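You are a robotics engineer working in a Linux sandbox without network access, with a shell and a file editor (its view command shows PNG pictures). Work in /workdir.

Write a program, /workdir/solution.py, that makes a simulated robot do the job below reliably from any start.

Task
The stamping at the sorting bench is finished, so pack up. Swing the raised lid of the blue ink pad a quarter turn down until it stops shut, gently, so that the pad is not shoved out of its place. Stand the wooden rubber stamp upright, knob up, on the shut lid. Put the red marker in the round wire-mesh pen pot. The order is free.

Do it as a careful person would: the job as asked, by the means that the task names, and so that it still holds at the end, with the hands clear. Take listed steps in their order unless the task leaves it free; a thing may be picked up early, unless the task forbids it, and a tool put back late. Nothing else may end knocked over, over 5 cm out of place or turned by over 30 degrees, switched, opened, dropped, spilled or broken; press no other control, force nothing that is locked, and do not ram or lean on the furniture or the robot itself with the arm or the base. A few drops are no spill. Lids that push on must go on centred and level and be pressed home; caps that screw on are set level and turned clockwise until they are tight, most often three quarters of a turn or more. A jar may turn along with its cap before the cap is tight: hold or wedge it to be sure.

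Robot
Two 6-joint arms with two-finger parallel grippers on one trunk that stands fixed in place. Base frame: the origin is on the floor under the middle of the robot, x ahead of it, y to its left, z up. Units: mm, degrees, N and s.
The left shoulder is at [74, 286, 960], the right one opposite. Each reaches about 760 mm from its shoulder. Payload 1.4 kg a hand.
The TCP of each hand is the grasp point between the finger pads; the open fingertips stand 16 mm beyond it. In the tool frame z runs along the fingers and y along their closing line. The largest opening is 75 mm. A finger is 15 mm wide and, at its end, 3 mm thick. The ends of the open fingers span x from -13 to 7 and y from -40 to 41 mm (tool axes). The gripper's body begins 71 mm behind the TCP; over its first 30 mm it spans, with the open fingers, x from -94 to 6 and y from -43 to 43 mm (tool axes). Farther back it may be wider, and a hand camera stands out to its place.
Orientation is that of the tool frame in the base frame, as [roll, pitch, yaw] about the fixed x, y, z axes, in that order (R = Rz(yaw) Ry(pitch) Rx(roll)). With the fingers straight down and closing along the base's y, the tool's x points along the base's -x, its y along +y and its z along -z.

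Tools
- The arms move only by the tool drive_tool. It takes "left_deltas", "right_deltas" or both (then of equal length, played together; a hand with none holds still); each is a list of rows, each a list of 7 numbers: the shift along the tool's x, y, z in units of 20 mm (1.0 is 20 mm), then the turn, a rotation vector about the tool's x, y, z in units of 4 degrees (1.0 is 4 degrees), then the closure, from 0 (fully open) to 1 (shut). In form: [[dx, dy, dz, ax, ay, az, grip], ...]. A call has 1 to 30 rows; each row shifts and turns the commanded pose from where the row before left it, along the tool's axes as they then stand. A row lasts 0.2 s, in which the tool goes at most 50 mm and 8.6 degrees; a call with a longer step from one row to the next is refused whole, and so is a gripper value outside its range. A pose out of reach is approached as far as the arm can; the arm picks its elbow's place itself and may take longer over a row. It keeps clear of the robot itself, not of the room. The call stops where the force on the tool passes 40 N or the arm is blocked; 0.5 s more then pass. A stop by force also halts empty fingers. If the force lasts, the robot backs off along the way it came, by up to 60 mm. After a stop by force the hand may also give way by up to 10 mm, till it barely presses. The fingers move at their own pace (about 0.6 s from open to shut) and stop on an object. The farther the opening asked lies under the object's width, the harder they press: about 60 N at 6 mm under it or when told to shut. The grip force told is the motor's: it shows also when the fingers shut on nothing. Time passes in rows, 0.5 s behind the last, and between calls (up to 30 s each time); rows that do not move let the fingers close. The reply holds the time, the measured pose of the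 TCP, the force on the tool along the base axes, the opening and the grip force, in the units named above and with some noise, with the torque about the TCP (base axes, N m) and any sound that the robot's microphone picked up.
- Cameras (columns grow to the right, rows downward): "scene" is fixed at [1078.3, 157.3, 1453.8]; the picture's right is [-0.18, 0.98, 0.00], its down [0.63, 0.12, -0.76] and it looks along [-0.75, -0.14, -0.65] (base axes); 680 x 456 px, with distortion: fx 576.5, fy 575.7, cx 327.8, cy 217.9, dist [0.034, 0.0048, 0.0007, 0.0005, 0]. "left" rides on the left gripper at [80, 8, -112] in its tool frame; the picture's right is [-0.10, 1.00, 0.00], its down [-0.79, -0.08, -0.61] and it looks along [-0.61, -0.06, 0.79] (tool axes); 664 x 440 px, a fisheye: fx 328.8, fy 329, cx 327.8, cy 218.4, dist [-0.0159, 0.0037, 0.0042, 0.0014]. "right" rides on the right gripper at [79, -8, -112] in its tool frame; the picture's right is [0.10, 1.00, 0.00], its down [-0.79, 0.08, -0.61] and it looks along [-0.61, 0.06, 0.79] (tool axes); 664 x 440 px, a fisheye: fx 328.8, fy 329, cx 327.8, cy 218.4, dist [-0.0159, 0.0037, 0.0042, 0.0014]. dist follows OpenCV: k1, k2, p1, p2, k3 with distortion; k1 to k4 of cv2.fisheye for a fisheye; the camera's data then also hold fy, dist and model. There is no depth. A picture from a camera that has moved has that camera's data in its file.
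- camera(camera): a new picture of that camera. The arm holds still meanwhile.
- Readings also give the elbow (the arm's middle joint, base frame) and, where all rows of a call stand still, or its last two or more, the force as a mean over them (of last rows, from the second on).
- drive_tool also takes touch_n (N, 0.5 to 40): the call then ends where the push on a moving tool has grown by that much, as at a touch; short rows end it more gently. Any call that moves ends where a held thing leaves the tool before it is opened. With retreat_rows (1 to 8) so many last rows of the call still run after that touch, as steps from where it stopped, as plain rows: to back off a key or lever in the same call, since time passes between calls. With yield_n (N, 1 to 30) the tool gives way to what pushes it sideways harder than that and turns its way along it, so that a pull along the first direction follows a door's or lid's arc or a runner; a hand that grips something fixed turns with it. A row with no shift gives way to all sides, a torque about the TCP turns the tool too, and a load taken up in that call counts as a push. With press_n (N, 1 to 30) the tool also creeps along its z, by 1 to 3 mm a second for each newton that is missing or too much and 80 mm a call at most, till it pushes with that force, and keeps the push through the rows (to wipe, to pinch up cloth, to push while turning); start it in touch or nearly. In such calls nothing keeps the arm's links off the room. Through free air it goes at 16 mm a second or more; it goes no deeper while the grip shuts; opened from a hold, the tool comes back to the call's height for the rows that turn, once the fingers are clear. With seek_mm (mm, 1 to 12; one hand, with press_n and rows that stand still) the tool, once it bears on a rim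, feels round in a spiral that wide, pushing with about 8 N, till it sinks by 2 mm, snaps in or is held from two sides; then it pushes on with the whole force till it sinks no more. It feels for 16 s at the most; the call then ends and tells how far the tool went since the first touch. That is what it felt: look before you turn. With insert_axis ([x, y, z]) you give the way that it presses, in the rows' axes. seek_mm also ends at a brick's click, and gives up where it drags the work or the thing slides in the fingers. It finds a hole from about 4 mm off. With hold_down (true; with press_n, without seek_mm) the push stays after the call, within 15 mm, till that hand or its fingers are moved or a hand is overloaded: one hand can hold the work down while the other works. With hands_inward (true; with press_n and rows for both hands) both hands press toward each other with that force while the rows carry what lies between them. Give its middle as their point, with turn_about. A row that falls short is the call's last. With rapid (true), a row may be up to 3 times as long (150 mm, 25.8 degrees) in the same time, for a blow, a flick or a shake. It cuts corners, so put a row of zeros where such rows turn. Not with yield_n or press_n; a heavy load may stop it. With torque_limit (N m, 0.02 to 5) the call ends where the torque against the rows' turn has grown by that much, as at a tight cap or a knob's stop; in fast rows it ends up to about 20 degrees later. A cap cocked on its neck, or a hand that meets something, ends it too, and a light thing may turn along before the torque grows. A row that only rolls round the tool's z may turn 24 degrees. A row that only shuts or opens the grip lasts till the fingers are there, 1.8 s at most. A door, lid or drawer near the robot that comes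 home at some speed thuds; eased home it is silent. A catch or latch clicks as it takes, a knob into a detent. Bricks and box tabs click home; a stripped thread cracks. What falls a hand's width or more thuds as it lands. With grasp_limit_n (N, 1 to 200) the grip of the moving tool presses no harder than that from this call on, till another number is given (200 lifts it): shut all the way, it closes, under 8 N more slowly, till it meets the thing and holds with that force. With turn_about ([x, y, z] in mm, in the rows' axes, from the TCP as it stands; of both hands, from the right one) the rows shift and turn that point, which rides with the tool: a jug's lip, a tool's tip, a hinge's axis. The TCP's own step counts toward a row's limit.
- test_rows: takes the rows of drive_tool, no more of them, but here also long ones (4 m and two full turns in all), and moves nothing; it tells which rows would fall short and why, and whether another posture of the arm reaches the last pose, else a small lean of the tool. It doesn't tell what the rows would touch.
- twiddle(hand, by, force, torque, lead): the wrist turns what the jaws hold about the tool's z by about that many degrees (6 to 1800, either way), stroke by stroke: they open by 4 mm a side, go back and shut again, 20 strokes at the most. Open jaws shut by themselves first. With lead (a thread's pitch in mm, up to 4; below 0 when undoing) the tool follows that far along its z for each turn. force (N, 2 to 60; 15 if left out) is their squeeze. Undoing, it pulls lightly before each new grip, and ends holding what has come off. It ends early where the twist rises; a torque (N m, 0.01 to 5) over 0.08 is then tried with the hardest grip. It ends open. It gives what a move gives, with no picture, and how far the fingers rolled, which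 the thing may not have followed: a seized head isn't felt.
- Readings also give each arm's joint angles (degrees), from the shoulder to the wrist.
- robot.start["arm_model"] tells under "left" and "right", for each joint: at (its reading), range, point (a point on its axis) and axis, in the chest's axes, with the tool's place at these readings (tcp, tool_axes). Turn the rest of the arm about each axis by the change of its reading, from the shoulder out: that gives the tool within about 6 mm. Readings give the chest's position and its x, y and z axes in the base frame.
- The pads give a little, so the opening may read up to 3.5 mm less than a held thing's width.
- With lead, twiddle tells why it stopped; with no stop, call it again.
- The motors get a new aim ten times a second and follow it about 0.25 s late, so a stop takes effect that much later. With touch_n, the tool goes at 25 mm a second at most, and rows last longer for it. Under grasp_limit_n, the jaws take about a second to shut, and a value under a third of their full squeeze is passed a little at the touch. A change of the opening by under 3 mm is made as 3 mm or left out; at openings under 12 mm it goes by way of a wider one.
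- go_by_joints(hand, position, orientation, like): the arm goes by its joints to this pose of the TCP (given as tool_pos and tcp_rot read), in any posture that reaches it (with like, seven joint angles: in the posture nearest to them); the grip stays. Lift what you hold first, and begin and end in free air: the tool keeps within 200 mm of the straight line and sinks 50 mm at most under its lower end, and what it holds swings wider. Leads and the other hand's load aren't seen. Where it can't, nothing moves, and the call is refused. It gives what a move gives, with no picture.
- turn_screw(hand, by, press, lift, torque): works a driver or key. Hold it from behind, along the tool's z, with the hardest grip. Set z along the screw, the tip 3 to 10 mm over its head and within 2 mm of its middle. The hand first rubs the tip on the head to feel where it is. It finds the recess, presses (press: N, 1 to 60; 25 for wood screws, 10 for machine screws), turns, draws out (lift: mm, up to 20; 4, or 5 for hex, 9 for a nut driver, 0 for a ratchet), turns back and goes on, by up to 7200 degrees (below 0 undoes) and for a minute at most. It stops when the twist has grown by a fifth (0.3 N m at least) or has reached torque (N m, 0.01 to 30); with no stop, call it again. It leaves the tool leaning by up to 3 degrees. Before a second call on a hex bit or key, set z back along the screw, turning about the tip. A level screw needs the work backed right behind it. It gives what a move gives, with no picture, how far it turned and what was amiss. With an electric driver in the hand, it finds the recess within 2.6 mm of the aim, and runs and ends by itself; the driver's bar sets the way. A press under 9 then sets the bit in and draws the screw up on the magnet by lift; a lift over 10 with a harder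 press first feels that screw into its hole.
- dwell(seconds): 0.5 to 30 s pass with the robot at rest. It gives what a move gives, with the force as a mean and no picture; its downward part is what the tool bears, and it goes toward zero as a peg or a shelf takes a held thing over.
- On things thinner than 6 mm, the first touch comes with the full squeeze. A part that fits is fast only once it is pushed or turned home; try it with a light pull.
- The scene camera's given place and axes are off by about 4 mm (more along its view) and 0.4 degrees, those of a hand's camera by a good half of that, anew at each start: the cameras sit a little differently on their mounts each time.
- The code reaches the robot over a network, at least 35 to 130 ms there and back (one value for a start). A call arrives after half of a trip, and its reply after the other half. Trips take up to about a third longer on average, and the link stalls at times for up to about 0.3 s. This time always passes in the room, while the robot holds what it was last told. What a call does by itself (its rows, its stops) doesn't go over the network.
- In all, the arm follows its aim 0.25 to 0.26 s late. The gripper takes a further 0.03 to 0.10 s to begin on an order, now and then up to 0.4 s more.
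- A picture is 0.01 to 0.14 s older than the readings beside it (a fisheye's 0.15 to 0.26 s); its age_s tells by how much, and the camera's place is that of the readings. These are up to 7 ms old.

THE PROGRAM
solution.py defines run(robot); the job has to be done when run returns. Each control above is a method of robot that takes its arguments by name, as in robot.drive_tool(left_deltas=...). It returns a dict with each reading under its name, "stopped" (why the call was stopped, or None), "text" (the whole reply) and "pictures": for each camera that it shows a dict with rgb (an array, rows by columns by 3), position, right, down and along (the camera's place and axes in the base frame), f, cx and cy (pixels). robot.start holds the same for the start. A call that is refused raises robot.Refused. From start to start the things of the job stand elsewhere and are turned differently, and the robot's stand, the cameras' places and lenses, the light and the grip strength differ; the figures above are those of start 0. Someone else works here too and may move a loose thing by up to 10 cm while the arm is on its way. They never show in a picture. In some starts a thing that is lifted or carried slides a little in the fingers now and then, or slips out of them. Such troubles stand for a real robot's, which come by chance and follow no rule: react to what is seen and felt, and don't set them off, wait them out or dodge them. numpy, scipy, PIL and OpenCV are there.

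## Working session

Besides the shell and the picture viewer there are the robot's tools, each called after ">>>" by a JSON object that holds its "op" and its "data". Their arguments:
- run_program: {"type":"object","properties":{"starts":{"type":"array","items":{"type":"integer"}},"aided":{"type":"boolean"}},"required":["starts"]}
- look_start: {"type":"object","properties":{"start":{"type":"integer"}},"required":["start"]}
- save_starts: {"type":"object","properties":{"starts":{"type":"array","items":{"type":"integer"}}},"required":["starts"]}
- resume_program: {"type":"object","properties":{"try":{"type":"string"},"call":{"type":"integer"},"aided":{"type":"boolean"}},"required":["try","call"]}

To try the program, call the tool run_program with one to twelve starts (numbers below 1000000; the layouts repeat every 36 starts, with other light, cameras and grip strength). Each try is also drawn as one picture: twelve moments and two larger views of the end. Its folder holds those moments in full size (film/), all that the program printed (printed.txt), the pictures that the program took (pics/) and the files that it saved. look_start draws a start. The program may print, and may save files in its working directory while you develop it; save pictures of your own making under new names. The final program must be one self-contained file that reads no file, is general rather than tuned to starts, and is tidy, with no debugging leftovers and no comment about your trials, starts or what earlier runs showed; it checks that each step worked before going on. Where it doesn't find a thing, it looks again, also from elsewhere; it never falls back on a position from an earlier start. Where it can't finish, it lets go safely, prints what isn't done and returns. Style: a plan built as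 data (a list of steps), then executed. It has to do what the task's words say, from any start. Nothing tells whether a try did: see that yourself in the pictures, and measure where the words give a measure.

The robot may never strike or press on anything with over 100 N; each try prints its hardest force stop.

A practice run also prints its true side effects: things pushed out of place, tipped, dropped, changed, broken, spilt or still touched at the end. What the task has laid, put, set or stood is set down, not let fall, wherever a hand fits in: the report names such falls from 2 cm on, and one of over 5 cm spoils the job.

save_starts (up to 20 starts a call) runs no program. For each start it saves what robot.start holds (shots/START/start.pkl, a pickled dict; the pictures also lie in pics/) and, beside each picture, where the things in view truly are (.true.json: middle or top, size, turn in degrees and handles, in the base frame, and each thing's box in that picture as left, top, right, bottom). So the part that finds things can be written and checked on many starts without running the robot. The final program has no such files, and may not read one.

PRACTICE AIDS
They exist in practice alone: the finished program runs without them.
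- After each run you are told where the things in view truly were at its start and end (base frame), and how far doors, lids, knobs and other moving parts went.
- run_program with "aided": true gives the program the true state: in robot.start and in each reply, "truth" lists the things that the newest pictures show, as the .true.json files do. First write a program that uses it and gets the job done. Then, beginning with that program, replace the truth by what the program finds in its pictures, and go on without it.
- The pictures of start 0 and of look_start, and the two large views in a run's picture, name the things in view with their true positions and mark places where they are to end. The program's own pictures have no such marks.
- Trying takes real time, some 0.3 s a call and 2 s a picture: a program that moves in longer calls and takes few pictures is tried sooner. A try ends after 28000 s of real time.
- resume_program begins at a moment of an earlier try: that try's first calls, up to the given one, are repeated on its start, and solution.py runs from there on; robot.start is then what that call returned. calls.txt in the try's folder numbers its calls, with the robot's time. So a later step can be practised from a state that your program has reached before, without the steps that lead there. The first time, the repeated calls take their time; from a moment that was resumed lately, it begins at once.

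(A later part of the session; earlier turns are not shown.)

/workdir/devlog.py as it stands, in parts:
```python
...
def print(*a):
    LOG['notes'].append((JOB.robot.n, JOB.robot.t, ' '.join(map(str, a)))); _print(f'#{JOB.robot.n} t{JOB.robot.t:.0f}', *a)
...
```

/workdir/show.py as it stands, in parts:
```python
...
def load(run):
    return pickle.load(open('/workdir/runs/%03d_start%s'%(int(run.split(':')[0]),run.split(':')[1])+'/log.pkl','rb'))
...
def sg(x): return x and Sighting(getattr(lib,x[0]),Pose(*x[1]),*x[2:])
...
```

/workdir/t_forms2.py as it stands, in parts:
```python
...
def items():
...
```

```bash
cd /workdir && export OMP_NUM_THREADS=1 OPENBLAS_NUM_THREADS=1 && cat src/e_plan.py && python3 show.py 087:2100 moves 28 75
```

```text
# ---------------------------------------------------------------- planning

BENCH, BARRED = "bench", 1000.0
CLUTTER_HEIGHT, ROUTE_LIFTS = 70.0, (0, 25, 55, 95, 150)
ROBOT_FRONT = np.array([450 * Y, -450 * Y, 250 * X])
PUSH_RADIUS, PUSH_START = 52.0, OPEN_PAD.lid_angle + 42
RAISE_ANGLES, IN_PLACE = np.linspace(180, 80, 19), 18.0
# Places on a flat lid's low walls (x, y in the pad's frame), each wall's heading, and how far it may pivot in a pinch.
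LID_WALLS = np.array([*product([-34, 0, 34], [106], [0], [6, 11]), *product([-53.5, 53.5], [82], [90], [0])])
GOAL, ENTRY = 0, 1


class Things(dict):
    """The last sighting of each thing, by name."""

    def __missing__(self, name):
        raise Setback(f"the {name} was not found")


class Area:
    """The convex hull of points, seen from above."""

    def __init__(self, points):
        self.edges = ConvexHull(np.vstack(points)[:, :2]).equations

    def beyond(self, points):
        return (points[..., :2] @ self.edges[:, :2].T + self.edges[:, 2]).max(-1)


def heading_of(direction):
    return np.degrees(np.arctan2(direction[1], direction[0]))


def tip_depth(axes):
    """How far the fingertips reach below the TCP."""
    return -(axes[..., 2, :] @ (FINGERTIP * [1, 0, 1]).T).min(-1)


def tips_at(points, axes):
    """Tool poses with the fingertips' ends over the points, and their lowest corners level with them."""
    return Pose(points - axes @ [0, 0, 16.0] * [1, 1, 0] + tip_depth(axes)[..., None] * Z, axes)


def push_stances(bearing, hinge):
    """The choices for the tool's axes, each with a shift along the hinge, and a cost for each."""
    swing, pitch, roll, shift = grid(range(-60, 61, 20), range(0, 61, 10), range(-90, 91, 30), [0, -34, 34])
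    cost = np.square(pitch / 45) + np.square(swing / 120) + np.square(roll / 120) + abs(shift) / 3
    return Pose(np.outer(shift, hinge), hand_axes(bearing + swing, pitch, roll)), cost


def best_of(plans):
    """The first item of each plan is its cost."""
    return min(plans, key=lambda plan: plan[0], default=[np.inf])


def cheapest(plans, what):
    plan = best_of(plans)
    if plan[0] >= BARRED:
        raise Setback(f"there is no free way to {what}")
    return plan[1:]


class Planner:
    """Rates an arm's poses by how near they come to its joints' ends, to the things around and to what has failed."""

    def __init__(self, arm, things, other_arm=()):
        self.arm, self.things = arm, things
        self.robot = TRUNK + [Ball(ball[:3], ball[3] + 8) for ball in other_arm]
        seen = [*things.values(), arm.load.origin] if arm.load else things.values()
        corners = [thing.place + (thing.shape.span + 40) * turn(Z, range(0, 360, 45)) @ X for thing in seen]
        self.among_things, self.uncluttered = Area(corners or [ROBOT_FRONT]), Area([*corners, ROBOT_FRONT])

    def clearance(self, balls, but=()):
        points = balls[..., :3]
        gaps = [solid.distance(points) for solid in self.robot]
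        if BENCH not in but:
            gaps.append(points[..., 2] - BENCH_Z)
        for name, thing in self.things.items():
            if name not in but:
                gaps += [solid.distance(thing.pose.inner(points)) for solid in thing.shape.solids]
        return (np.min(gaps, axis=0) - balls[..., 3]).min(-1)

    def trespass(self, balls):
        """How deep balls dip into the clutter that may stand beyond the things of the job."""
        depths = np.minimum(self.uncluttered.beyond(balls), BENCH_Z + CLUTTER_HEIGHT - balls[..., 2])
        return np.maximum(depths + balls[..., 3], 0).max(-1)

    def strain(self, poses, opening, touching=(), load=None):
        """A cost for each pose, BARRED or more where it won't do. Only fingertips and load may near what is named."""
        angles, slack = self.arm.linkage.inverse(self.arm.as_read(poses))
        cost, able = np.square(np.maximum(16 - slack, 0) / 7) + BARRED * (slack < 1.5), slack > -1
        cost[~able] += BARRED
        shunned = sum(price * (np.linalg.norm(poses.axes - axes, axis=(-2, -1)) < 0.45)
                      for axes, price in self.arm.shunned)
        cost += np.maximum(shunned - 1, 0)
        if not able.any():
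            return cost
        hand, links = self.arm.linkage.balls(angles[able], opening)
        held = (load.shape.name,) if load else ()
        gaps = [self.clearance(hand[:, :2 * TIP_BALLS], (*touching, *held)),
                self.clearance(hand[:, 2 * TIP_BALLS:], held),
                self.clearance(links[:, 4:], held),
                np.linalg.norm(links[..., :3] - hand[:, -1:, :3], axis=-1).min(-1) - links[0, 0, 3] - hand[0, -1, 3]]
        if load:
            burden = carried(poses[able], load.balls)
            gaps.append(self.clearance(burden, (*touching, *held)))
            cost[able] += np.square(np.maximum(self.among_things.beyond(burden.mean(1)) + 30, 0) / 30)
        gaps = np.array(gaps)
        cost[able] += np.square(np.maximum(28 - gaps, 0) / 12).sum(0) + BARRED * (gaps.min(0) < 1)
        cost[able] += np.square(self.trespass(hand) / 15)
        return cost

    def route(self, end, opening):
        """A fine path to a pose: straight or by the joints, as low as is safe."""
        start, linkage, shares = self.arm.pose, self.arm.linkage, np.linspace(0, 1, 25)
        options = []
        for rise, fall, by_joints in product(ROUTE_LIFTS, ROUTE_LIFTS, (False, True)):
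            a, b = self.arm.eased(start.shifted(rise * Z)), end.shifted(fall * Z)
            first, last = linkage.inverse(Pose.join(a, b))[0]
            across = linkage.forward(first + np.outer(shares, last - first))[0] if by_joints else a.toward(b, shares)
            path = Pose.join(start.toward(a, shares[:-1:4]), across, b.toward(end, shares[4::4]))
            costs = self.strain(path, opening, (), self.arm.load)
            gone, left = (separation(path, pose) for pose in (start, end))
            excess = costs - np.maximum(costs[0] * (gone < 90), costs[-1] * (left < 12))
            if abs(np.diff(linkage.inverse(path)[0], axis=0)).max() < 25:
                options.append((2 * excess.max() + (rise + fall) / 60 + 0.4 * by_joints, path))
        return cheapest(options, f"move the {self.arm.side} hand")[0]

    def vantage(self, near, thing):
        """The cost and the pose, close to the one given and with its axes, from which the hand sees a thing best."""
        x, y, z = grid(np.arange(-140, 141, 20), np.arange(-140, 141, 20), np.arange(0, 121, 20))
        opening = self.arm.width if self.arm.load else OPEN
        poses, lens = near.shifted(np.column_stack([x, y, z])), self.arm.lens(opening, self.arm.load)
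        lens.blind = cv2.dilate(lens.blind.astype(np.uint8), np.ones((31, 31))) > 0
        outline = thing.pose.outer(thing.shape.template(thing.pose.inner((near @ lens.camera).at), 12).points)
        points = poses.inverse().outer(outline)
        seen = lens.sees(points) & ~CROSSBEAM.covers((poses @ lens.camera).at[:, None], outline, False)
        sight = lens.camera.inner(points.mean(1))
        cost = np.interp(seen.mean(1), [0, 0.6, 1], [25, 3.2, 0])
        cost += 3 * (1 - unit(sight)[:, 2]) + np.maximum(185 - np.linalg.norm(sight, axis=1), 0) / 25
        cost += (np.hypot(x, y) + z) / 100 + np.linalg.norm(poses.at - self.arm.pose.at, axis=1) / 500
        best = np.argsort(cost)[:400]
        cost = cost[best] + self.strain(poses[best], opening, (), self.arm.load)
        return cost.min(), poses[best[cost.argmin()]]

    def without_lid(self):
        return Planner(self.arm, {**self.things, Pad.name: self.things[Pad.name]._replace(shape=SHUT_PAD)})

    def push(self):
        """The cost and the stance of the best way to swing the lid shut."""
        pad = self.things[Pad.name]
        stances, cost = push_stances(heading_of(pad.place - self.arm.base), pad.pose.axes[:, 0])
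        path = push_path(pad.pose, stances, np.linspace(PUSH_START, 0, 6))
        cost += self.without_lid().strain(path, 0, (Pad.name, BENCH)).max(1) + self.strain(path[:, 0], 0, (Pad.name,))
        cost += self.strain(path[:, 0].shifted(50 * Z), 0)
        flanks = FLANKS @ np.swapaxes(stances.axes, 1, 2)
        overhang = np.max(flanks @ -pad.pose.axes[:, 1] / np.maximum(flanks[..., 2], 1), axis=1)
        cost += 1.5 * np.square(np.maximum(overhang, 0))
        return cost.min(), stances[cost.argmin()]

    def lead(self, paths, cost, opening, lid_angles, goal, sink):
        """The best of the tool's paths that hold the lid, while the pad is led to a goal in its own frame.
        Its cost, the path, the first opening and the goal. The path's end sinks, to bear the pad onto the bench."""
        pad, touching = self.things[Pad.name].pose, (Pad.name, BENCH)
        pads = ORIGIN.toward(goal.pose, np.linspace(0, 1, len(paths.at)))
        paths = pads[:, None] @ paths
        cost = cost + self.strain(pad @ paths[0], opening, touching)
        cost += self.strain(pad @ paths[0].shifted(40 * Z), opening)
        cost += self.without_lid().strain(pad @ paths[3::3], 0, touching).max(0)
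        cost += np.minimum(self.without_lid().strain(pad @ paths[-1].backed(30), 0, touching), 15)
        lids = pads @ with_lid(lid_angles) @ Pose(Pad.WIDTH * Y)
        gaps = self.clearance(np.hstack([carried(pad @ frames, Pad.balls) for frames in (pads, lids)]), touching)
        path = paths[:, cost.argmin()].shifted(np.outer(ramp(np.linspace(0, 1, len(pads.at)), 0.65, 0.9), -sink * Z))
        return cost.min() + BARRED * (gaps.min() < min(gaps[0] - 1, 4)), path, opening, goal

    # Below, home is the pose at which the pad is to end, in the frame that it has now.

    def foresee(self, leads, sequel, home):
        """The best of some leads, counting the cost of what has to follow each."""
        pad, best = self.things[Pad.name].pose, (np.inf,)
        for cost, path, opening, goal in sorted(leads, key=lambda lead: lead[0]):
            if cost < min(best[0] - 10, BARRED):
                later = Planner(self.arm, {**self.things, Pad.name: goal._replace(pose=pad @ goal.pose)})
                best = best_of([best, (cost + sequel(later, goal.pose.inverse() @ home), path, opening, goal)])
        return best

    def raise_lid(self, home):
        """The best way to stand a flat lid up. Where the wrist couldn't follow it round, the pad swivels meanwhile."""
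        paths, cost = raise_paths()
        leads = [self.lead(paths, cost + abs(yaw) / 5, 28.0, RAISE_ANGLES, Sighting(OPEN_PAD, slid(0, 0, yaw)), 15)
                 for yaw in range(-80, 81, 10)]
        return self.foresee(leads, Planner.cost_to_go, home)

    def raise_or_slide(self, home):
        """The same, unless it is better first to slide the flat pad to where that is easier."""
        pad, (paths, cost), direct = self.things[Pad.name].pose, raise_paths(), self.raise_lid(home)
        if direct[0] < 80:
            return direct
        goals = [slid(*slide) for slide in product([-40, 0, 40], [-80, -40, 0, 40], [-40, 0, 40])]
        pinches = paths[[0] * len(RAISE_ANGLES)]
        leads = [self.lead(pinches, cost + separation(goal, ORIGIN) / 4, 28.0, 180, Sighting(FLAT_PAD, goal), 3)
                 for goal in goals if self.among_things.beyond((pad @ goal).at) < -60]
        return best_of([direct, self.foresee(leads, lambda later, home: later.raise_lid(home)[0], home)])

    def move_pad(self, goal):
        """The best way to lead the pad by the top of its upright lid, leant forward so that it can't fall back."""
        x, flip, pitch = grid([-30, 0, 30], [0, 180], range(-35, 51, 5))
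        lids = with_lid(np.interp(range(19), [0, 6], [85, 76]))
        pinches = tips_at(np.outer(x, X) + lids[0].outer([0, 92, 4]), turn(X, 5) @ hand_axes(flip, pitch))
        paths, cost = (lids @ lids[0].inverse())[:, None] @ pinches, np.square(pitch / 35) + abs(x) / 30
        return self.lead(paths, cost, 50.0, 80, Sighting(OPEN_PAD, goal), 9)

    def cost_to_go(self, home):
        return min(15 + self.move_pad(home)[0], 3 * astray(home)) if astray(home) > IN_PLACE else 0

    def move_pad_home(self, home):
        """All the way, or a part of it where that is easier."""
        stops = [ORIGIN.toward(home, [0.5])[0], Pose(home.at), Pose(np.zeros(3), home.axes)]
        leads = [self.move_pad(stop) for stop in [home, *(stop for stop in stops if astray(stop) > IN_PLACE)]]
        return self.foresee(leads, Planner.cost_to_go, home)

    def set_down(self, errand, load, as_held=False):
        """The cost and the number of the best of an errand's goals for a load, or of those that need little turning."""
        goals, entries, cost = errand.goals(self.things)
        hands = goals @ load.pose.inverse()
        if errand.target != BENCH:
            cost = cost + BARRED * (hands.axes[:, 2] @ self.arm.camera.axes[:, 2] > np.sin(np.radians(errand.gaze)))
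        if as_held:
            turns = angle_between(hands, self.arm.pose)
            cost = cost + np.square(turns / 20) + BARRED * (turns > 40)
        cost = cost + self.strain(entries @ load.pose.inverse(), errand.free, (errand.target,), load)
        able = cost < BARRED
        if able.any():
            cost[able] += self.strain(hands[able], errand.free, (errand.target, BENCH), load)
            cost[able] += self.strain(hands[able].backed(45), errand.free, (errand.name,)) / 2
            cost[able] += angle_between(goals[able], load.origin.pose) / 120
        return cost.min(), cost.argmin()

    def carry(self, errand):
        """The cost of the best way to run an errand, the number of its grasp, and the opening to come with."""
        thing, best = self.things[errand.name], (np.inf, 0, OPEN)
        grasps, grasp_cost = errand.grasps(thing.pose)
        for opening, extra in zip(errand.openings, (0, 5)):
            cost = grasp_cost + extra + self.strain(grasps, opening, (errand.name, BENCH))
            cost += self.strain(grasps.shifted(45 * Z), opening, (errand.name,))
            for i in np.argsort(cost)[:120]:
                if cost[i] >= min(best[0] - 1, BARRED):
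                    break
                held = grasps[i].inverse() @ thing.pose
                best = min(best, (cost[i] + self.set_down(errand, Load(thing, held, held))[0], i, opening))
        return best


def slid(x, y, swivel):
    return Pose([x, y, 0], turn(Z, swivel))


def astray(home):
    """How far the pad is from its home, in mm; a degree counts for more."""
    return max(np.linalg.norm(home.at), 1.5 * angle_between(home, ORIGIN))


def push_path(pad, stances, angles):
    """Tool poses that take the shut fingertips over the back of the lid, for each stance and lid angle."""
    angles = np.radians(angles)[:, None]
    arc = pad.outer([0, Pad.HALF_WIDTH, Pad.TOP] + PUSH_RADIUS * (np.sin(angles) * Z - np.cos(angles) * Y))
    return tips_at(arc + stances.at[..., None, :], stances.axes[..., None, :, :])


def with_lid(angles):
    """The frame that rides with the lid, in the pad's frame. While the lid lies flat, the two are one."""
    hinge = Pose([0, Pad.HALF_WIDTH, Pad.HINGE_Z])
    return hinge @ Pose(np.zeros(3), turn(X, 180 - np.asarray(angles, float))) @ hinge.inverse()


def raise_paths():
    """Tool poses in the pad's frame that take a pinched wall of the lid round the hinge, and a cost for each path."""
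    wall, flip, pitch = grid(range(len(LID_WALLS)), [0, 180], range(-45, 51, 5))
    x, y, heading, pivot = LID_WALLS[wall.astype(int)].T
    pinches = tips_at(np.outer(x, X) + np.outer(y, Y) + Z, hand_axes(heading + flip, pitch))
    tips = with_lid(RAISE_ANGLES).outer(pinches.outer(16 * Z))
    axes = with_lid(np.maximum(RAISE_ANGLES[:, None], RAISE_ANGLES[-1] + pivot)).axes @ pinches.axes
    return Pose(tips - 16 * axes[..., 2], axes), np.square(pitch / 35) + pivot / 2 + 15 * (heading > 0)


# The choices for taking a thing: tool poses and a cost for each.

def stamp_grasps(stamp):
    """Round the knob and square to the stem, a little deep; no deeper than the bench lets the fingertips go."""
    heading, pitch = grid(range(0, 360, 15), range(-30, 61, 10))
    axes, knob = hand_axes(heading, pitch), stamp.outer(Stamp.KNOB)
    at = knob + 4 * axes[:, :, 2] + 7 * axes[:, :, 0]
    at[:, 2] = np.maximum(at[:, 2], BENCH_Z + 1 + tip_depth(axes))
    skew = abs(axes[:, :, 1] @ stamp.axes[:, 2])
    return Pose(at, axes), np.square(pitch / 45) + (pitch < 0) + 40 * np.square(skew) + BARRED * (skew > 0.25)


def marker_grasps(marker):
    """Across the barrel near either end, with the fingertips on the bench."""
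    along, pitch, flip = grid([24, 34, 44, 78, 112], np.arange(-40, 41, 5), [0, 180])
    axes = hand_axes(heading_of(marker.axes[:, 2]) + flip, pitch)
    at = marker.outer(np.outer(along, Z)) - 11 * axes[:, :, 2]
    at[:, 2] = BENCH_Z + tip_depth(axes)
    return Pose(at, axes), np.square(pitch / 45) + np.minimum(abs(along - 34) / 30, 1)


# The choices for setting it down: its poses there, those from which it is lowered, and a cost for each.

def on_lid(things):
    """The stamp upright on the lid, best in its middle and with the block along the pad."""
    x, y, yaw = grid([0, -20, 20], [0, -11, 11], range(0, 360, 15))
    goals = things[Pad.name].pose @ Pose(np.outer(x, X) + np.outer(y, Y) + Pad.TOP * Z, turn(Z, yaw))
    return goals, goals.shifted(25 * Z), (3 + abs(y)) * np.square(np.sin(np.radians(yaw))) + np.hypot(x, 2 * y)


def in_pot(things):
    """The marker on the pot's floor, either end down and near upright; it enters by the middle of the rim."""
    lean, bearing, spin, flip = grid([0, 9, 18], range(0, 360, 45), range(0, 360, 15), [0, 1])
    lean, bearing, spin, flip = (column[(lean > 0) | (bearing == 0)] for column in (lean, bearing, spin, flip))
    pot, axes = things[Pot.name].pose.at, turn(Z, bearing) @ turn(Y, lean) @ turn(Z, spin)
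    ends = Pose(np.outer(flip, Z) * Marker.LENGTH, turn(X, 180 * flip))
    feet = pot + 4 * Z - axes[:, :, 2] * [1, 1, 0] * Pot.HEIGHT / 2
    return Pose(feet, axes) @ ends, Pose(pot + (Pot.HEIGHT + 24) * Z, axes) @ ends, np.square(lean / 14)


def on_bench(things, origin, near):
    """A thing as it lay but shifted and turned, on the bench between the other things, best near a given place."""
    places = [origin.place] + [thing.place for name, thing in things.items() if name != origin.shape.name]
    between = [(a + b + c) / 3 for a, b, c in combinations_with_replacement(places, 3)]
    spots = np.array([origin.place, *between]) * [1, 1, 0]
    spot, yaw = grid(range(len(spots)), range(0, 360, 45))
    spots = spots[spot.astype(int)]
    goals = Pose(spots, turn(Z, yaw)) @ origin.pose.shifted(-origin.place * [1, 1, 0])
    return goals, goals.shifted(35 * Z), np.hypot(*(spots - near)[:, :2].T) / 50


# How a thing is taken and where it goes; how far up the hand's camera may gaze and still see that place;
# the openings to take it (usually, and in a tight spot) and to let it go; its width in the grip;
# and how it may lie once it has been handled.
Errand = namedtuple("Errand", "name grasps target goals gaze openings free width forms")
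MARKER_TO_POT = Errand(Marker.name, marker_grasps, Pot.name, in_pot, -20, (44.0, 28.0), 36.0, (8.0, 19.0), [MARKER])
STAMP_TO_LID = Errand(Stamp.name, stamp_grasps, Pad.name, on_lid, 16, (66.0, 50.0), 56.0, (24.0, 37.0),
                      [STAMP, STAMP_ON_SIDE, STAMP_ON_END])
ERRANDS = {errand.name: errand for errand in (MARKER_TO_POT, STAMP_TO_LID)}
30 80.2 r 20 do/retire/travel [232.7, -505.8, 1018.9] lag [-0.7, 1.0, -1.0] 0.2 F [-1, 5, -6] w 75.0  
31 86.0 l 23 pick/face/travel [508.7, 4.2, 841.1] lag [0.8, -0.6, 3.7] 0.8 F [6, -3, 0] w 75.0  
34 91.0 l 4 approach/travel/grip [508.0, 4.9, 840.3] lag [0.1, 0.1, 2.9] 0.4 F [-4, 4, 0] w 44.0  
35 92.5 l 3 pick/approach/travel [554.6, 7.0, 795.9] lag [-2.1, -0.0, 5.3] 0.3 F [-10, 5, 0] w 44.0  
38 96.1 l 3 approach/settle/settle [556.1, 7.7, 765.5] lag [-3.1, -0.2, 1.5] 0.5 F [-4, 3, 2] w 44.0  
39 96.9 l 1 approach/settle/settle [558.2, 8.6, 766.9] lag [-1.5, 0.3, -1.4] 0.5 F [-6, 4, 0] w 44.0  
40 97.7 l 1 approach/settle/settle [557.0, 8.9, 764.4] lag [-1.0, 1.1, -6.8] 0.4 F [9, -6, -3] w 44.0  
41 98.5 l 1 approach/settle/settle [556.0, 8.4, 766.0] lag [-1.6, 1.3, -10.6] 0.5 F [-1, -1, -2] w 44.0  
42 99.4 l 1 approach/settle/settle [553.4, 8.6, 766.8] lag [-4.8, 1.8, -13.6] 1.1 F [-6, 5, -1] w 44.0  
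43 100.2 l 1 approach/settle/settle [556.7, 8.6, 773.2] lag [-4.7, 2.3, -10.2] 1.3 F [-1, 0, -2] w 44.0  
46 103.9 l 2 approach/lower/lower [559.7, 5.0, 775.2] lag [-1.8, -0.3, -0.2] 0.3 F [-8, 5, 1] w 44.0  
47 104.9 l 2 approach/lower/lower [562.1, 4.2, 775.5] lag [0.6, -1.1, 8.1] 0.5 F [-4, 3, 2] w 44.0  
48 105.9 l 2 approach/lower/lower [564.0, 3.5, 769.0] lag [2.5, -1.7, 9.6] 0.9 F [0, 0, 0] w 44.0  
49 106.9 l 2 approach/lower/lower [559.3, 5.5, 758.0] lag [1.7, -1.4, 6.6] 0.6 F [1, 0, 1] w 44.0  
50 107.7 l 1 approach/lower/lower [558.8, 6.6, 753.9] lag [2.6, -1.0, 7.6] 0.8 F [2, -1, 1] w 44.0  
51 108.5 l 1 approach/lower/lower [556.6, 6.1, 750.4] lag [1.6, -1.6, 7.8] 0.7 F [2, -2, 1] w 44.0  
52 109.3 l 1 approach/lower/lower [557.0, 6.5, 747.9] lag [2.2, -1.6, 8.3] 0.9 F [0, 0, 2] w 44.0  
53 110.1 l 1 approach/lower/lower [556.6, 6.5, 745.4] lag [2.1, -1.8, 8.8] 0.9 F [0, 1, 2] w 44.0  
54 110.9 l 1 approach/lower/lower [556.2, 6.6, 742.0] lag [1.7, -1.6, 8.4] 1.0 F [-1, 0, 2] w 44.0  
55 111.7 l 1 approach/lower/lower [555.7, 6.4, 740.1] lag [1.2, -1.8, 9.5] 1.0 F [-2, 1, 3] w 44.0  
56 112.5 l 1 approach/lower/lower [555.8, 6.6, 739.8] lag [1.4, -1.5, 12.2] 0.9 F [-8, 6, 4] w 44.0  
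57 113.3 l 1 approach/lower/lower [555.9, 6.7, 739.6] lag [1.5, -1.4, 14.9] 1.0 F [-7, 4, 6] w 44.0  
58 114.1 l 1 approach/lower/lower [555.6, 6.4, 739.5] lag [1.2, -1.6, 17.8] 1.0 F [-6, 3, 6] w 44.0  
59 115.3 l 3 approach/lower/lower [556.1, 6.9, 740.6] lag [1.7, -1.1, 4.1] 0.6 F [-4, 3, -1] w 44.0  
62 120.0 l 7 do/pick/grip [556.4, 7.4, 740.4] lag [2.0, -0.6, 3.9] 0.5 F [1, -1, 0] w 13.0  
63 122.2 l 8 attempt/do/pick [550.4, 11.4, 784.1] lag [-3.9, 3.5, -12.4] 1.2 F [-2, 1, -2] w 13.0  
65 130.5 l 30 set_down/face/travel [427.7, 121.7, 902.1] lag [1.0, -1.4, -6.9] 0.6 F [4, -5, -1] w 13.0  
66 133.6 l 12 set_down/face/travel [381.8, 163.9, 928.7] lag [-0.2, 0.4, -5.5] 1.1 F [1, -4, 0] w 13.0  
70 139.8 l 9 set_down/face/travel [496.0, 108.8, 945.8] lag [-1.0, 0.7, 3.0] 0.6 F [-6, 7, 0] w 13.0  
73 144.7 l 9 deliver/set_down/travel [379.6, 148.7, 948.7] lag [-2.1, 0.2, 0.6] 1.3 F [1, -2, 1] w 13.0  
```

```bash
cd /workdir && export OMP_NUM_THREADS=1 OPENBLAS_NUM_THREADS=1 && python3 hist.py 087:2100 28 72 marker,pot; cat hist.py | head -40; cat replay.py
```

```text
28 67.6 right look [([565.0, 5.0, 727.0], -90.0, 90), ([434.0, 108.0, 769.0], 10.0, 0)]
29 67.6 scene glance [([565.0, 5.0, 727.0], -90.0, 90), ([434.0, 108.0, 769.0], 10.0, 0)]
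32 86.0 scene glance [([565.0, 5.0, 727.0], -90.0, 90), ([483.0, 85.0, 769.0], 11.0, 0)]
33 86.0 left look [([565.0, 5.0, 727.0], -90.0, 90), ([483.0, 85.0, 769.0], 11.0, 0)]
36 92.5 scene glance [([565.0, 5.0, 727.0], -90.0, 90), ([483.0, 85.0, 769.0], 11.0, 0)]
37 92.5 left confirm [([565.0, 5.0, 727.0], -90.0, 90), ([483.0, 85.0, 769.0], 11.0, 0)]
44 100.2 scene glance [([565.0, 5.0, 727.0], -90.0, 90), ([483.0, 85.0, 769.0], 11.0, 0)]
45 100.2 left confirm [([565.0, 5.0, 727.0], -90.0, 90), ([483.0, 85.0, 769.0], 11.0, 0)]
60 115.3 scene glance [([565.0, 5.0, 727.0], -90.0, 90), ([483.0, 85.0, 769.0], 11.0, 0)]
61 115.3 left confirm [([565.0, 5.0, 727.0], -90.0, 90), ([483.0, 85.0, 769.0], 11.0, 0)]
64 122.2 scene glance [([558.0, 14.0, 770.0], -91.0, 91), ([482.0, 86.0, 769.0], 10.0, 0)]
67 133.6 scene glance [([388.0, 179.0, 913.0], 93.0, 168), ([382.0, 159.0, 769.0], 30.0, 0)]
68 133.6 left look [([388.0, 180.0, 913.0], 93.0, 168), ([382.0, 159.0, 769.0], 30.0, 0)]
69 133.6 scene glance [([388.0, 180.0, 913.0], 93.0, 168), ([382.0, 159.0, 769.0], 30.0, 0)]
71 139.8 scene glance [([499.0, 121.0, 927.0], 107.0, 165), ([382.0, 159.0, 769.0], 30.0, 0)]
72 139.8 left look [([499.0, 121.0, 927.0], 107.0, 165), ([382.0, 159.0, 769.0], 30.0, 0)]
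from show import *
L=load(sys.argv[1]); lo,hi=map(int,sys.argv[2:4]); names=sys.argv[4].split(',')
for e in L['views']:
    if lo<=e['n']<=hi:
        T=tr(e); print(e['n'],round(e['t'],1),e['cam'],(e['where'] or [''])[-1],[(t['centre'],t.get('yaw',t.get('now')),t.get('tilt','')) for n in names for k,t in T.items() if k.endswith(n)])
"""state(RUN:START, n): a Job as it stood after call n"""
from show import *
class Fake:
    def __init__(s, i): s.start = pickle.load(open(f'/workdir/shots/{i%36}/start.pkl','rb')); s.Refused = ValueError
def state(run, n):
    L = load(run); job = Job(Fake(int(run.split(':')[1])))
    e = ([e for e in L['views'] if e['n'] > n] + L['views'][-1:])[0]
    for k, s in e['things'].items(): job.things[k] = sg(s)
    for a in job.arms:
        d = e['arms'][a.side]; a.tilt, a.sag, a.reading, a.width, a.angles = d['tilt'], d['sag'], Pose(*d['reading']), d['width'], d['angles']
        if d['load']: a.load = Load(Sighting(getattr(lib, d['load'][0]), ORIGIN), Pose(*d['load'][2]), Pose(*d['load'][1]))
        ms = [m for m in L['moves'] if m['side'] == a.side and m['n'] <= n]
        if ms:
            m = ms[-1]; a.read({f'{a.side}_tcp_rot': m['rot'], f'{a.side}_tool_pos': m['pos'], f'{a.side}_joint angles': m['q'], f'{a.side}_gripper_width': m['w'], f'{a.side}_contact_force': m['F']}); a.aim = Pose(*m['aim']); job.last = a if m['n'] == n else getattr(job, 'last', a)
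    job.arm = job.last
    return job
```

```bash
cd /workdir && export OMP_NUM_THREADS=1 OPENBLAS_NUM_THREADS=1 && cat > t_tmp.py <<'E'
from show import *
L=load('087:2100')
for e in L['views']:
    if 28<=e['n']<=69:
        print(e['n'], e['cam'], {k:(np.round(sg(s).place).tolist(), round(sg(s).score,2)) for k,s in e['things'].items() if 'pot' in k or 'marker' in k})
for m in L['moves']:
    if m['n'] in (63,65,66):
        print(m.keys())
E
python3 t_tmp.py; python3 show.py 087:2100 views "[32,33,36,64,67]" 0.8; cat src/d_arm.py
```

```text
28 right {'pen pot': ([434.0, 112.0, 722.0], 2.81), 'red marker': ([581.0, 4.0, 727.0], 2.3)}
29 scene {'pen pot': ([434.0, 112.0, 722.0], 2.81), 'red marker': ([582.0, 1.0, 727.0], 1.96)}
32 scene {'pen pot': ([434.0, 112.0, 722.0], 2.81), 'red marker': ([582.0, 1.0, 727.0], 1.96)}
33 left {'pen pot': ([484.0, 91.0, 722.0], 2.65), 'red marker': ([582.0, 1.0, 727.0], 1.96)}
36 scene {'pen pot': ([484.0, 91.0, 722.0], 2.65), 'red marker': ([566.0, 7.0, 727.0], 2.5)}
37 left {'pen pot': ([484.0, 91.0, 722.0], 2.65), 'red marker': ([566.0, 7.0, 727.0], 2.5)}
44 scene {'pen pot': ([484.0, 91.0, 722.0], 2.65), 'red marker': ([566.0, 8.0, 727.0], 2.52)}
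45 left {'pen pot': ([484.0, 91.0, 722.0], 2.65), 'red marker': ([566.0, 8.0, 727.0], 2.52)}
60 scene {'pen pot': ([484.0, 91.0, 722.0], 2.65), 'red marker': ([566.0, 7.0, 727.0], 2.51)}
61 left {'pen pot': ([484.0, 91.0, 722.0], 2.65), 'red marker': ([566.0, 7.0, 727.0], 2.51)}
64 scene {'pen pot': ([484.0, 91.0, 722.0], 2.65)}
67 scene {'pen pot': ([484.0, 91.0, 722.0], 2.65)}
68 left {'pen pot': ([484.0, 91.0, 722.0], 2.65)}
69 scene {'pen pot': ([484.0, 91.0, 722.0], 0.0)}
dict_keys(['n', 't', 'side', 'aim', 'rows', 'pos', 'rot', 'F', 'T', 'w', 'g', 'q', 'stopped', 'where', 'extra'])
dict_keys(['n', 't', 'side', 'aim', 'rows', 'pos', 'rot', 'F', 'T', 'w', 'g', 'q', 'stopped', 'where', 'extra'])
dict_keys(['n', 't', 'side', 'aim', 'rows', 'pos', 'rot', 'F', 'T', 'w', 'g', 'q', 'stopped', 'where', 'extra'])
[32, 33, 36, 64, 67]


# ---------------------------------------------------------------- the arms

OPEN, FULL_GRIP = 75.0, 200
# The corners of the shut fingertips, and the ways in which the fingers' flanks run up from them.
FINGERTIP = np.array(list(product([7, -8], [3, -3], [16])), float)
FLANKS = np.array([[7, 0, -36], [-34, 0, -36], [0, 12, -36], [0, -12, -36]], float)
# Balls (x, y, z, radius) in the tool frame. A finger's y counts from its inner face; its first few are its tip.
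FINGER_BALLS = np.array([[2, 2, 11, 5], [-4, 2, 10, 5], [-3, 3, 0, 9], [-8, 4, -15, 14], [-7, 8, -34, 15],
                         [-28, 6, -36, 13], [-8, 11, -57, 17], [-36, 10, -56, 15], [-60, 9, -58, 14],
                         [-83, 9, -60, 13]], float)
TIP_BALLS = 4
HAND_BALLS = np.array([*product([-18, -44, -70], [-24, 24], [-86], [24]), [-44, 0, -120, 32], [-44, 0, -166, 34],
                       [10, 0, -123, 10], [35, 0, -123, 10], [60, 0, -123, 12], [89, 0, -123, 24]], float)
FINGER_HULL = np.array([[9, -1, 18], [9, 5, 18], [-10, -1, 16],
                        [8, 23, -55], [8, 25, -65], [8, -1, -65], [-60, -1, -65]], float)
PALM_HULL = np.array(list(product([2, -94], [-46, 0, 46], [-69, -101])), float)
PALM_FACE, PALM_TINT = np.array(list(product([-4, -80], [-36, 36], [-72, -95])), float), np.array([1.08, 1, 0.89])


class Setback(Exception):
    """A step didn't go as planned; it may be tried again."""


def hand_axes(heading, pitch, roll=0.0):
    """Fingers down, leaning by pitch toward the heading; with no roll they close along a level line."""
    return turn(Z, heading) @ turn(Y, -np.asarray(pitch, float)) @ np.diag([-1.0, 1, -1]) @ turn(Z, roll)


def both_fingers(points, opening):
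    mirrored = [points.copy(), points.copy()]
    for finger, side in zip(mirrored, (1, -1)):
        finger[:, 1] = side * (finger[:, 1] + opening / 2)
    return mirrored


def carried(poses, balls):
    middles = poses.outer(balls[:, :3])
    return np.concatenate([middles, np.broadcast_to(balls[:, 3:], (*middles.shape[:-1], 1))], axis=-1)


class Load(namedtuple("Load", "origin grasped pose")):
    """A thing in the hand: where it lay, its pose in the hand when it was grasped, and now."""

    @property
    def shape(self):
        return self.origin.shape

    @property
    def balls(self):
        return carried(self.pose, self.shape.balls)


class Linkage:
    """An arm's kinematics: a yaw, three parallel pitch joints, then the wrist's yaw and roll."""
    JOINTS = [0, 1, 3, 4, 5, 6]
    SQUARE = np.array([0, 0, 90, 0, 90, 0.0])
    # Near the ends of the wrist's yaw, its roll falls into line with its pitch and the arm would flip.
    MARGINS = np.outer([0, 0, 0, 0, 8, 0], [1, -1])

    def __init__(self, start, side):
        model = start["arm_model"][side]
        chest = Pose(start["chest position"], np.transpose(start["chest axes"]))
        self.zero, self.range = np.array(model["at"])[self.JOINTS], np.array(model["range"])[self.JOINTS] + self.MARGINS
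        self.points = chest.outer(np.array(model["point"])[self.JOINTS])
        self.axes = np.array(model["axis"])[self.JOINTS] @ chest.axes.T
        self.tool = chest @ Pose(model["tcp"], Rotation.from_matrix(np.transpose(model["tool_axes"])).as_matrix())
        self.tool, self.points, self.axes = self.forward(self.SQUARE)
        self.zero = self.SQUARE
        self.wrist = np.array([*self.points[4, :2], self.points[5, 2]])

    def forward(self, angles):
        """The tool's pose, and each joint's point and axis."""
        moved, points, axes = ORIGIN, [], []
        for point, axis, angle in zip(self.points, self.axes, np.moveaxis(angles - self.zero, -1, 0)):
            rotation = turn(axis, angle)
            moved = moved @ Pose(point - rotation @ point, rotation)
            points.append(moved.outer(point))
            axes.append(moved.axes @ axis)
        return moved @ self.tool, np.stack(points, -2), np.stack(axes, -2)

    def inverse(self, poses):
        """Joint angles for tool poses, and by how many degrees they stay inside their ranges."""
        moved = poses @ self.tool.inverse()
        x, y, z = np.moveaxis(moved.outer(self.wrist) - self.points[0], -1, 0)
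        yaw = np.degrees(np.arctan2(y, x))
        m = turn(Z, -yaw) @ moved.axes
        pitch = np.arctan2(-m[..., 2, 0], m[..., 0, 0])
        swing, roll = np.arcsin(np.clip(m[..., 1, 0], -1, 1)), np.arctan2(-m[..., 1, 2], m[..., 1, 1])
        shoulder, upper, fore, hand = np.diff([*self.points[:4], self.wrist], axis=0) @ [1, 0, 1j]
        span = np.hypot(x, y) + 1j * z - shoulder - hand * np.exp(-1j * pitch)
        stretch_left = abs(upper) + abs(fore) - abs(span)
        span *= 1 + np.minimum(stretch_left - 3, 0) / abs(span)
        cosine = (abs(span) ** 2 + abs(upper) ** 2 - abs(fore) ** 2) / (2 * abs(span) * abs(upper))
        elbow = abs(upper) * span / abs(span) * np.exp(1j * np.arccos(np.clip(cosine, -1, 1)))
        first, second = np.angle(upper / elbow), np.angle(fore / (span - elbow))
        turns = np.degrees(np.stack([np.radians(yaw), first, second - first, pitch - second, swing, roll], -1))
        angles = self.zero + turns * np.sign(np.sum(self.axes * [Z, Y, Y, Y, Z, X], axis=1))
        slack = np.minimum(angles - self.range[:, 0], self.range[:, 1] - angles).min(-1)
        return angles, np.where(abs(cosine) < 1, np.minimum(slack, 0.7 * (stretch_left - 8)), -90)

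    def within_reach(self, poses, margin=0.5):
        """The same poses, or ones near by that the joints allow. The tool rather leans than leaves its place."""
        for _ in range(4):
            angles = np.clip(self.inverse(poses)[0], self.range[:, 0] + margin, self.range[:, 1] - margin)
            allowed = self.forward(angles)[0]
            poses = Pose(poses.at, allowed.axes)
        return allowed

    def balls(self, angles, opening):
        """Balls that hold the hand (fingertips first, camera last) and balls that hold the arm behind it."""
        tool, points, axes = self.forward(angles)
        fingers = np.stack(both_fingers(FINGER_BALLS, opening), axis=1).reshape(-1, 4)
        motor = points[..., 4, :] + 25 * axes[..., 4, :] * np.sign(self.axes[4, 2])
        links = [points[..., i, :] * (1 - share) + points[..., i + 1, :] * share
                 for i in (1, 2) for share in (0.2, 0.4, 0.6, 0.8, 1)]
        middles = np.stack([*links, motor], -2)
        return carried(tool, np.vstack([fingers, HAND_BALLS])), np.insert(middles, 3, 42.0, axis=-1)


class Arm:
    """One arm: where it is read to be, where it is told to be, and what it holds."""

    def __init__(self, robot, side):
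        self.robot, self.side, self.linkage = robot, side, Linkage(robot.start, side)
        self.base, self.picture = self.linkage.points[0], robot.start["pictures"][side]
        self.tilt, self.sag, self.opening, self.load, self.pressing = np.eye(3), 0.0, OPEN, None, False
        self.shunned = []  # Tool axes that have had their chance, each with a cost for using them again.
        self.read(robot.start)
        self.aim = self.reading
        self.camera = self.reading.inverse() @ camera_pose(self.picture)
        outward = 50 * np.sign(self.base[1])
        self.home = Pose([*(self.base + 270 * turn(Z, outward) @ X)[:2], 1020], hand_axes(outward, 15))

    def read(self, reply):
        axes = Rotation.from_euler("xyz", reply[f"{self.side}_tcp_rot"], degrees=True).as_matrix()
        self.reading = Pose(reply[f"{self.side}_tool_pos"], axes)
        self.angles = np.array(reply[f"{self.side}_joint angles"])[Linkage.JOINTS]
        self.width, self.upthrust = reply[f"{self.side}_gripper_width"], reply[f"{self.side}_contact_force"][2]

    @property
    def pose(self):
        """The reading, set right by the tilt and sag that the hand's camera has shown."""
        return Pose(self.reading.at - self.sag * Z, self.tilt @ self.reading.axes)

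    @property
    def parked(self):
        return np.linalg.norm(self.pose.at - self.home.at) < 45

    def as_read(self, poses):
        return Pose(poses.at + self.sag * Z, self.tilt.T @ poses.axes)

    def eased(self, pose):
        """A pose near by that keeps the joints a little off their ends."""
        read = self.linkage.within_reach(self.as_read(pose), 5)
        return Pose(read.at - self.sag * Z, self.tilt @ read.axes)

    def learn(self, sighting):
        self.tilt, self.sag = sighting.tilt @ self.tilt, self.sag + sighting.sag

    def balls(self):
        balls = self.linkage.balls(self.angles, self.width)
        return np.vstack([*balls, carried(self.pose, self.load.balls)] if self.load else balls)

    def lens(self, opening, load=None):
        """The hand's camera in the tool frame, blind where the fingers and a load are in its way."""
        lens = Lens(self.picture, self.camera)
        lens.hide_hulls([*both_fingers(FINGER_HULL, opening), PALM_HULL])
        if load:
            lens.hide_balls(load.balls + [0, 0, 0, 2])
        return lens

    def drive(self, aims, openings=None, **options):
        """One row for each aim. Where the robot stops or falls short, its next rows count from where it has got to."""
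        openings, fell_short = np.broadcast_to(self.opening if openings is None else openings, len(aims.at)), False
        for first in range(0, len(openings), 30):
            batch = range(first, min(first + 30, len(openings)))
            steps = [(aims[i - 1] if i else self.aim).inverse() @ aims[i] for i in batch]
            rows = [[*step.at / 20, *turn_vector(step.axes) / 4, 1 - openings[i] / OPEN]
                    for i, step in zip(batch, steps)]
            reply = self.robot.drive_tool(**{f"{self.side}_deltas": np.array(rows).tolist()}, **options)
            self.read(reply)
            self.aim, self.opening = aims[batch[-1]], float(openings[batch[-1]])
            trouble, fell_short = reply["stopped"], fell_short or any("out of reach" in key for key in reply)
            if trouble or fell_short:
                self.aim = self.reading
            elif separation(self.reading, self.aim) > 50 and not self.pressing:
                trouble = "it lags far behind"
                self.relax()
            if self.load and self.width < 5:
                trouble, self.load = f"the {self.load.shape.name} slipped out", None
            if trouble:
                raise Setback(f"the {self.side} arm stopped short: {trouble}")

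    def follow(self, path, speed, opening=None):
        """Take the aim along a fine path, at most speed mm a row, easing in and out."""
        path = Pose.join(self.aim, path)
        steps = path[:-1].inverse() @ path[1:]
        sizes = np.maximum(np.linalg.norm(steps.at, axis=1) / speed, angle_between(steps, ORIGIN) / 5)
        clock = np.concatenate([[0], np.cumsum(sizes + 1e-6)])
        count = int(np.ceil(1.3 * clock[-1]))
        time = np.arange(1, count + 1) / count
        progress = time - 0.3 * np.sin(2 * np.pi * time) / (2 * np.pi)
        marks = np.interp(clock[-1] * progress, clock, np.arange(len(clock)))
        before = np.minimum(marks.astype(int), len(sizes) - 1)
        aims = Pose.join(*(path[i].toward(path[i + 1], [mark - i]) for i, mark in zip(before, marks)))
        self.drive(self.linkage.within_reach(aims), opening)

    def aim_for(self, poses):
        """The aims that bring the hand to poses near by, given how it trails its aim now."""
        return Pose(poses.at + self.aim.at - self.pose.at, poses.axes @ self.pose.axes.T @ self.aim.axes)

    def line(self, target, speed=15, opening=None):
        self.follow(self.aim_for(target), speed, opening)

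    def settle(self, target, within):
        """Go to a pose near by, and make up for the joints' friction until the reading is there."""
        for _ in range(6):
            self.line(target)
            if self.reading.at[2] - self.aim.at[2] > 24:
                self.relax()
                raise Setback(f"the {self.side} hand has come down on something")
            if np.linalg.norm(self.pose.at - target.at) < within or np.linalg.norm(self.reading.at - self.aim.at) > 27:
                break
        if np.hypot(*(self.pose.at - target.at)[:2]) > 12:
            raise Setback(f"the {self.side} hand can't get to its place")

    def lower(self, touch, beyond, push=6):
        """Go down in short steps to where the hand or its load should touch, and at most so far beyond.
        Where it stays behind its aim, take the pressure off and tell how much higher than foreseen that is."""
        free, sinking = 0.0, True
        while (height := self.pose.at[2] - touch.at[2]) > -beyond:
            step = np.clip(height / 3, 3, 8)
            aside = np.clip(0.5 * (touch.at - self.pose.at), -step / 2, step / 2) * [1, 1, 0] * (sinking and height > 3)
            self.line(self.pose.shifted(aside - step * Z), 8)
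            trail, sinking = self.reading.at[2] - self.aim.at[2], height - (self.pose.at[2] - touch.at[2]) > 0.6 * step
            if sinking:
                free = trail
            elif trail > max(free, 8) + push or (trail > free + 3 and self.upthrust > 12):
                height = self.pose.at[2] - touch.at[2]
                self.line(self.pose.shifted((trail - 3) * Z), 8)
                return height
        return -np.inf

    def relax(self):
        """Bring the aim back to where the hand is."""
        self.pressing = True
        try:
            self.follow(self.reading, np.clip(separation(self.reading, self.aim) / 12, 8, 35))
        finally:
            self.pressing = False

    def grip(self, opening, rows, **options):
        """Move the fingers over so many rows, and give them time to get there."""
        openings = [*np.linspace(self.opening, opening, rows + 1)[1:], opening]
        self.drive(Pose.join(*[self.aim] * len(openings)), openings, **options)
```

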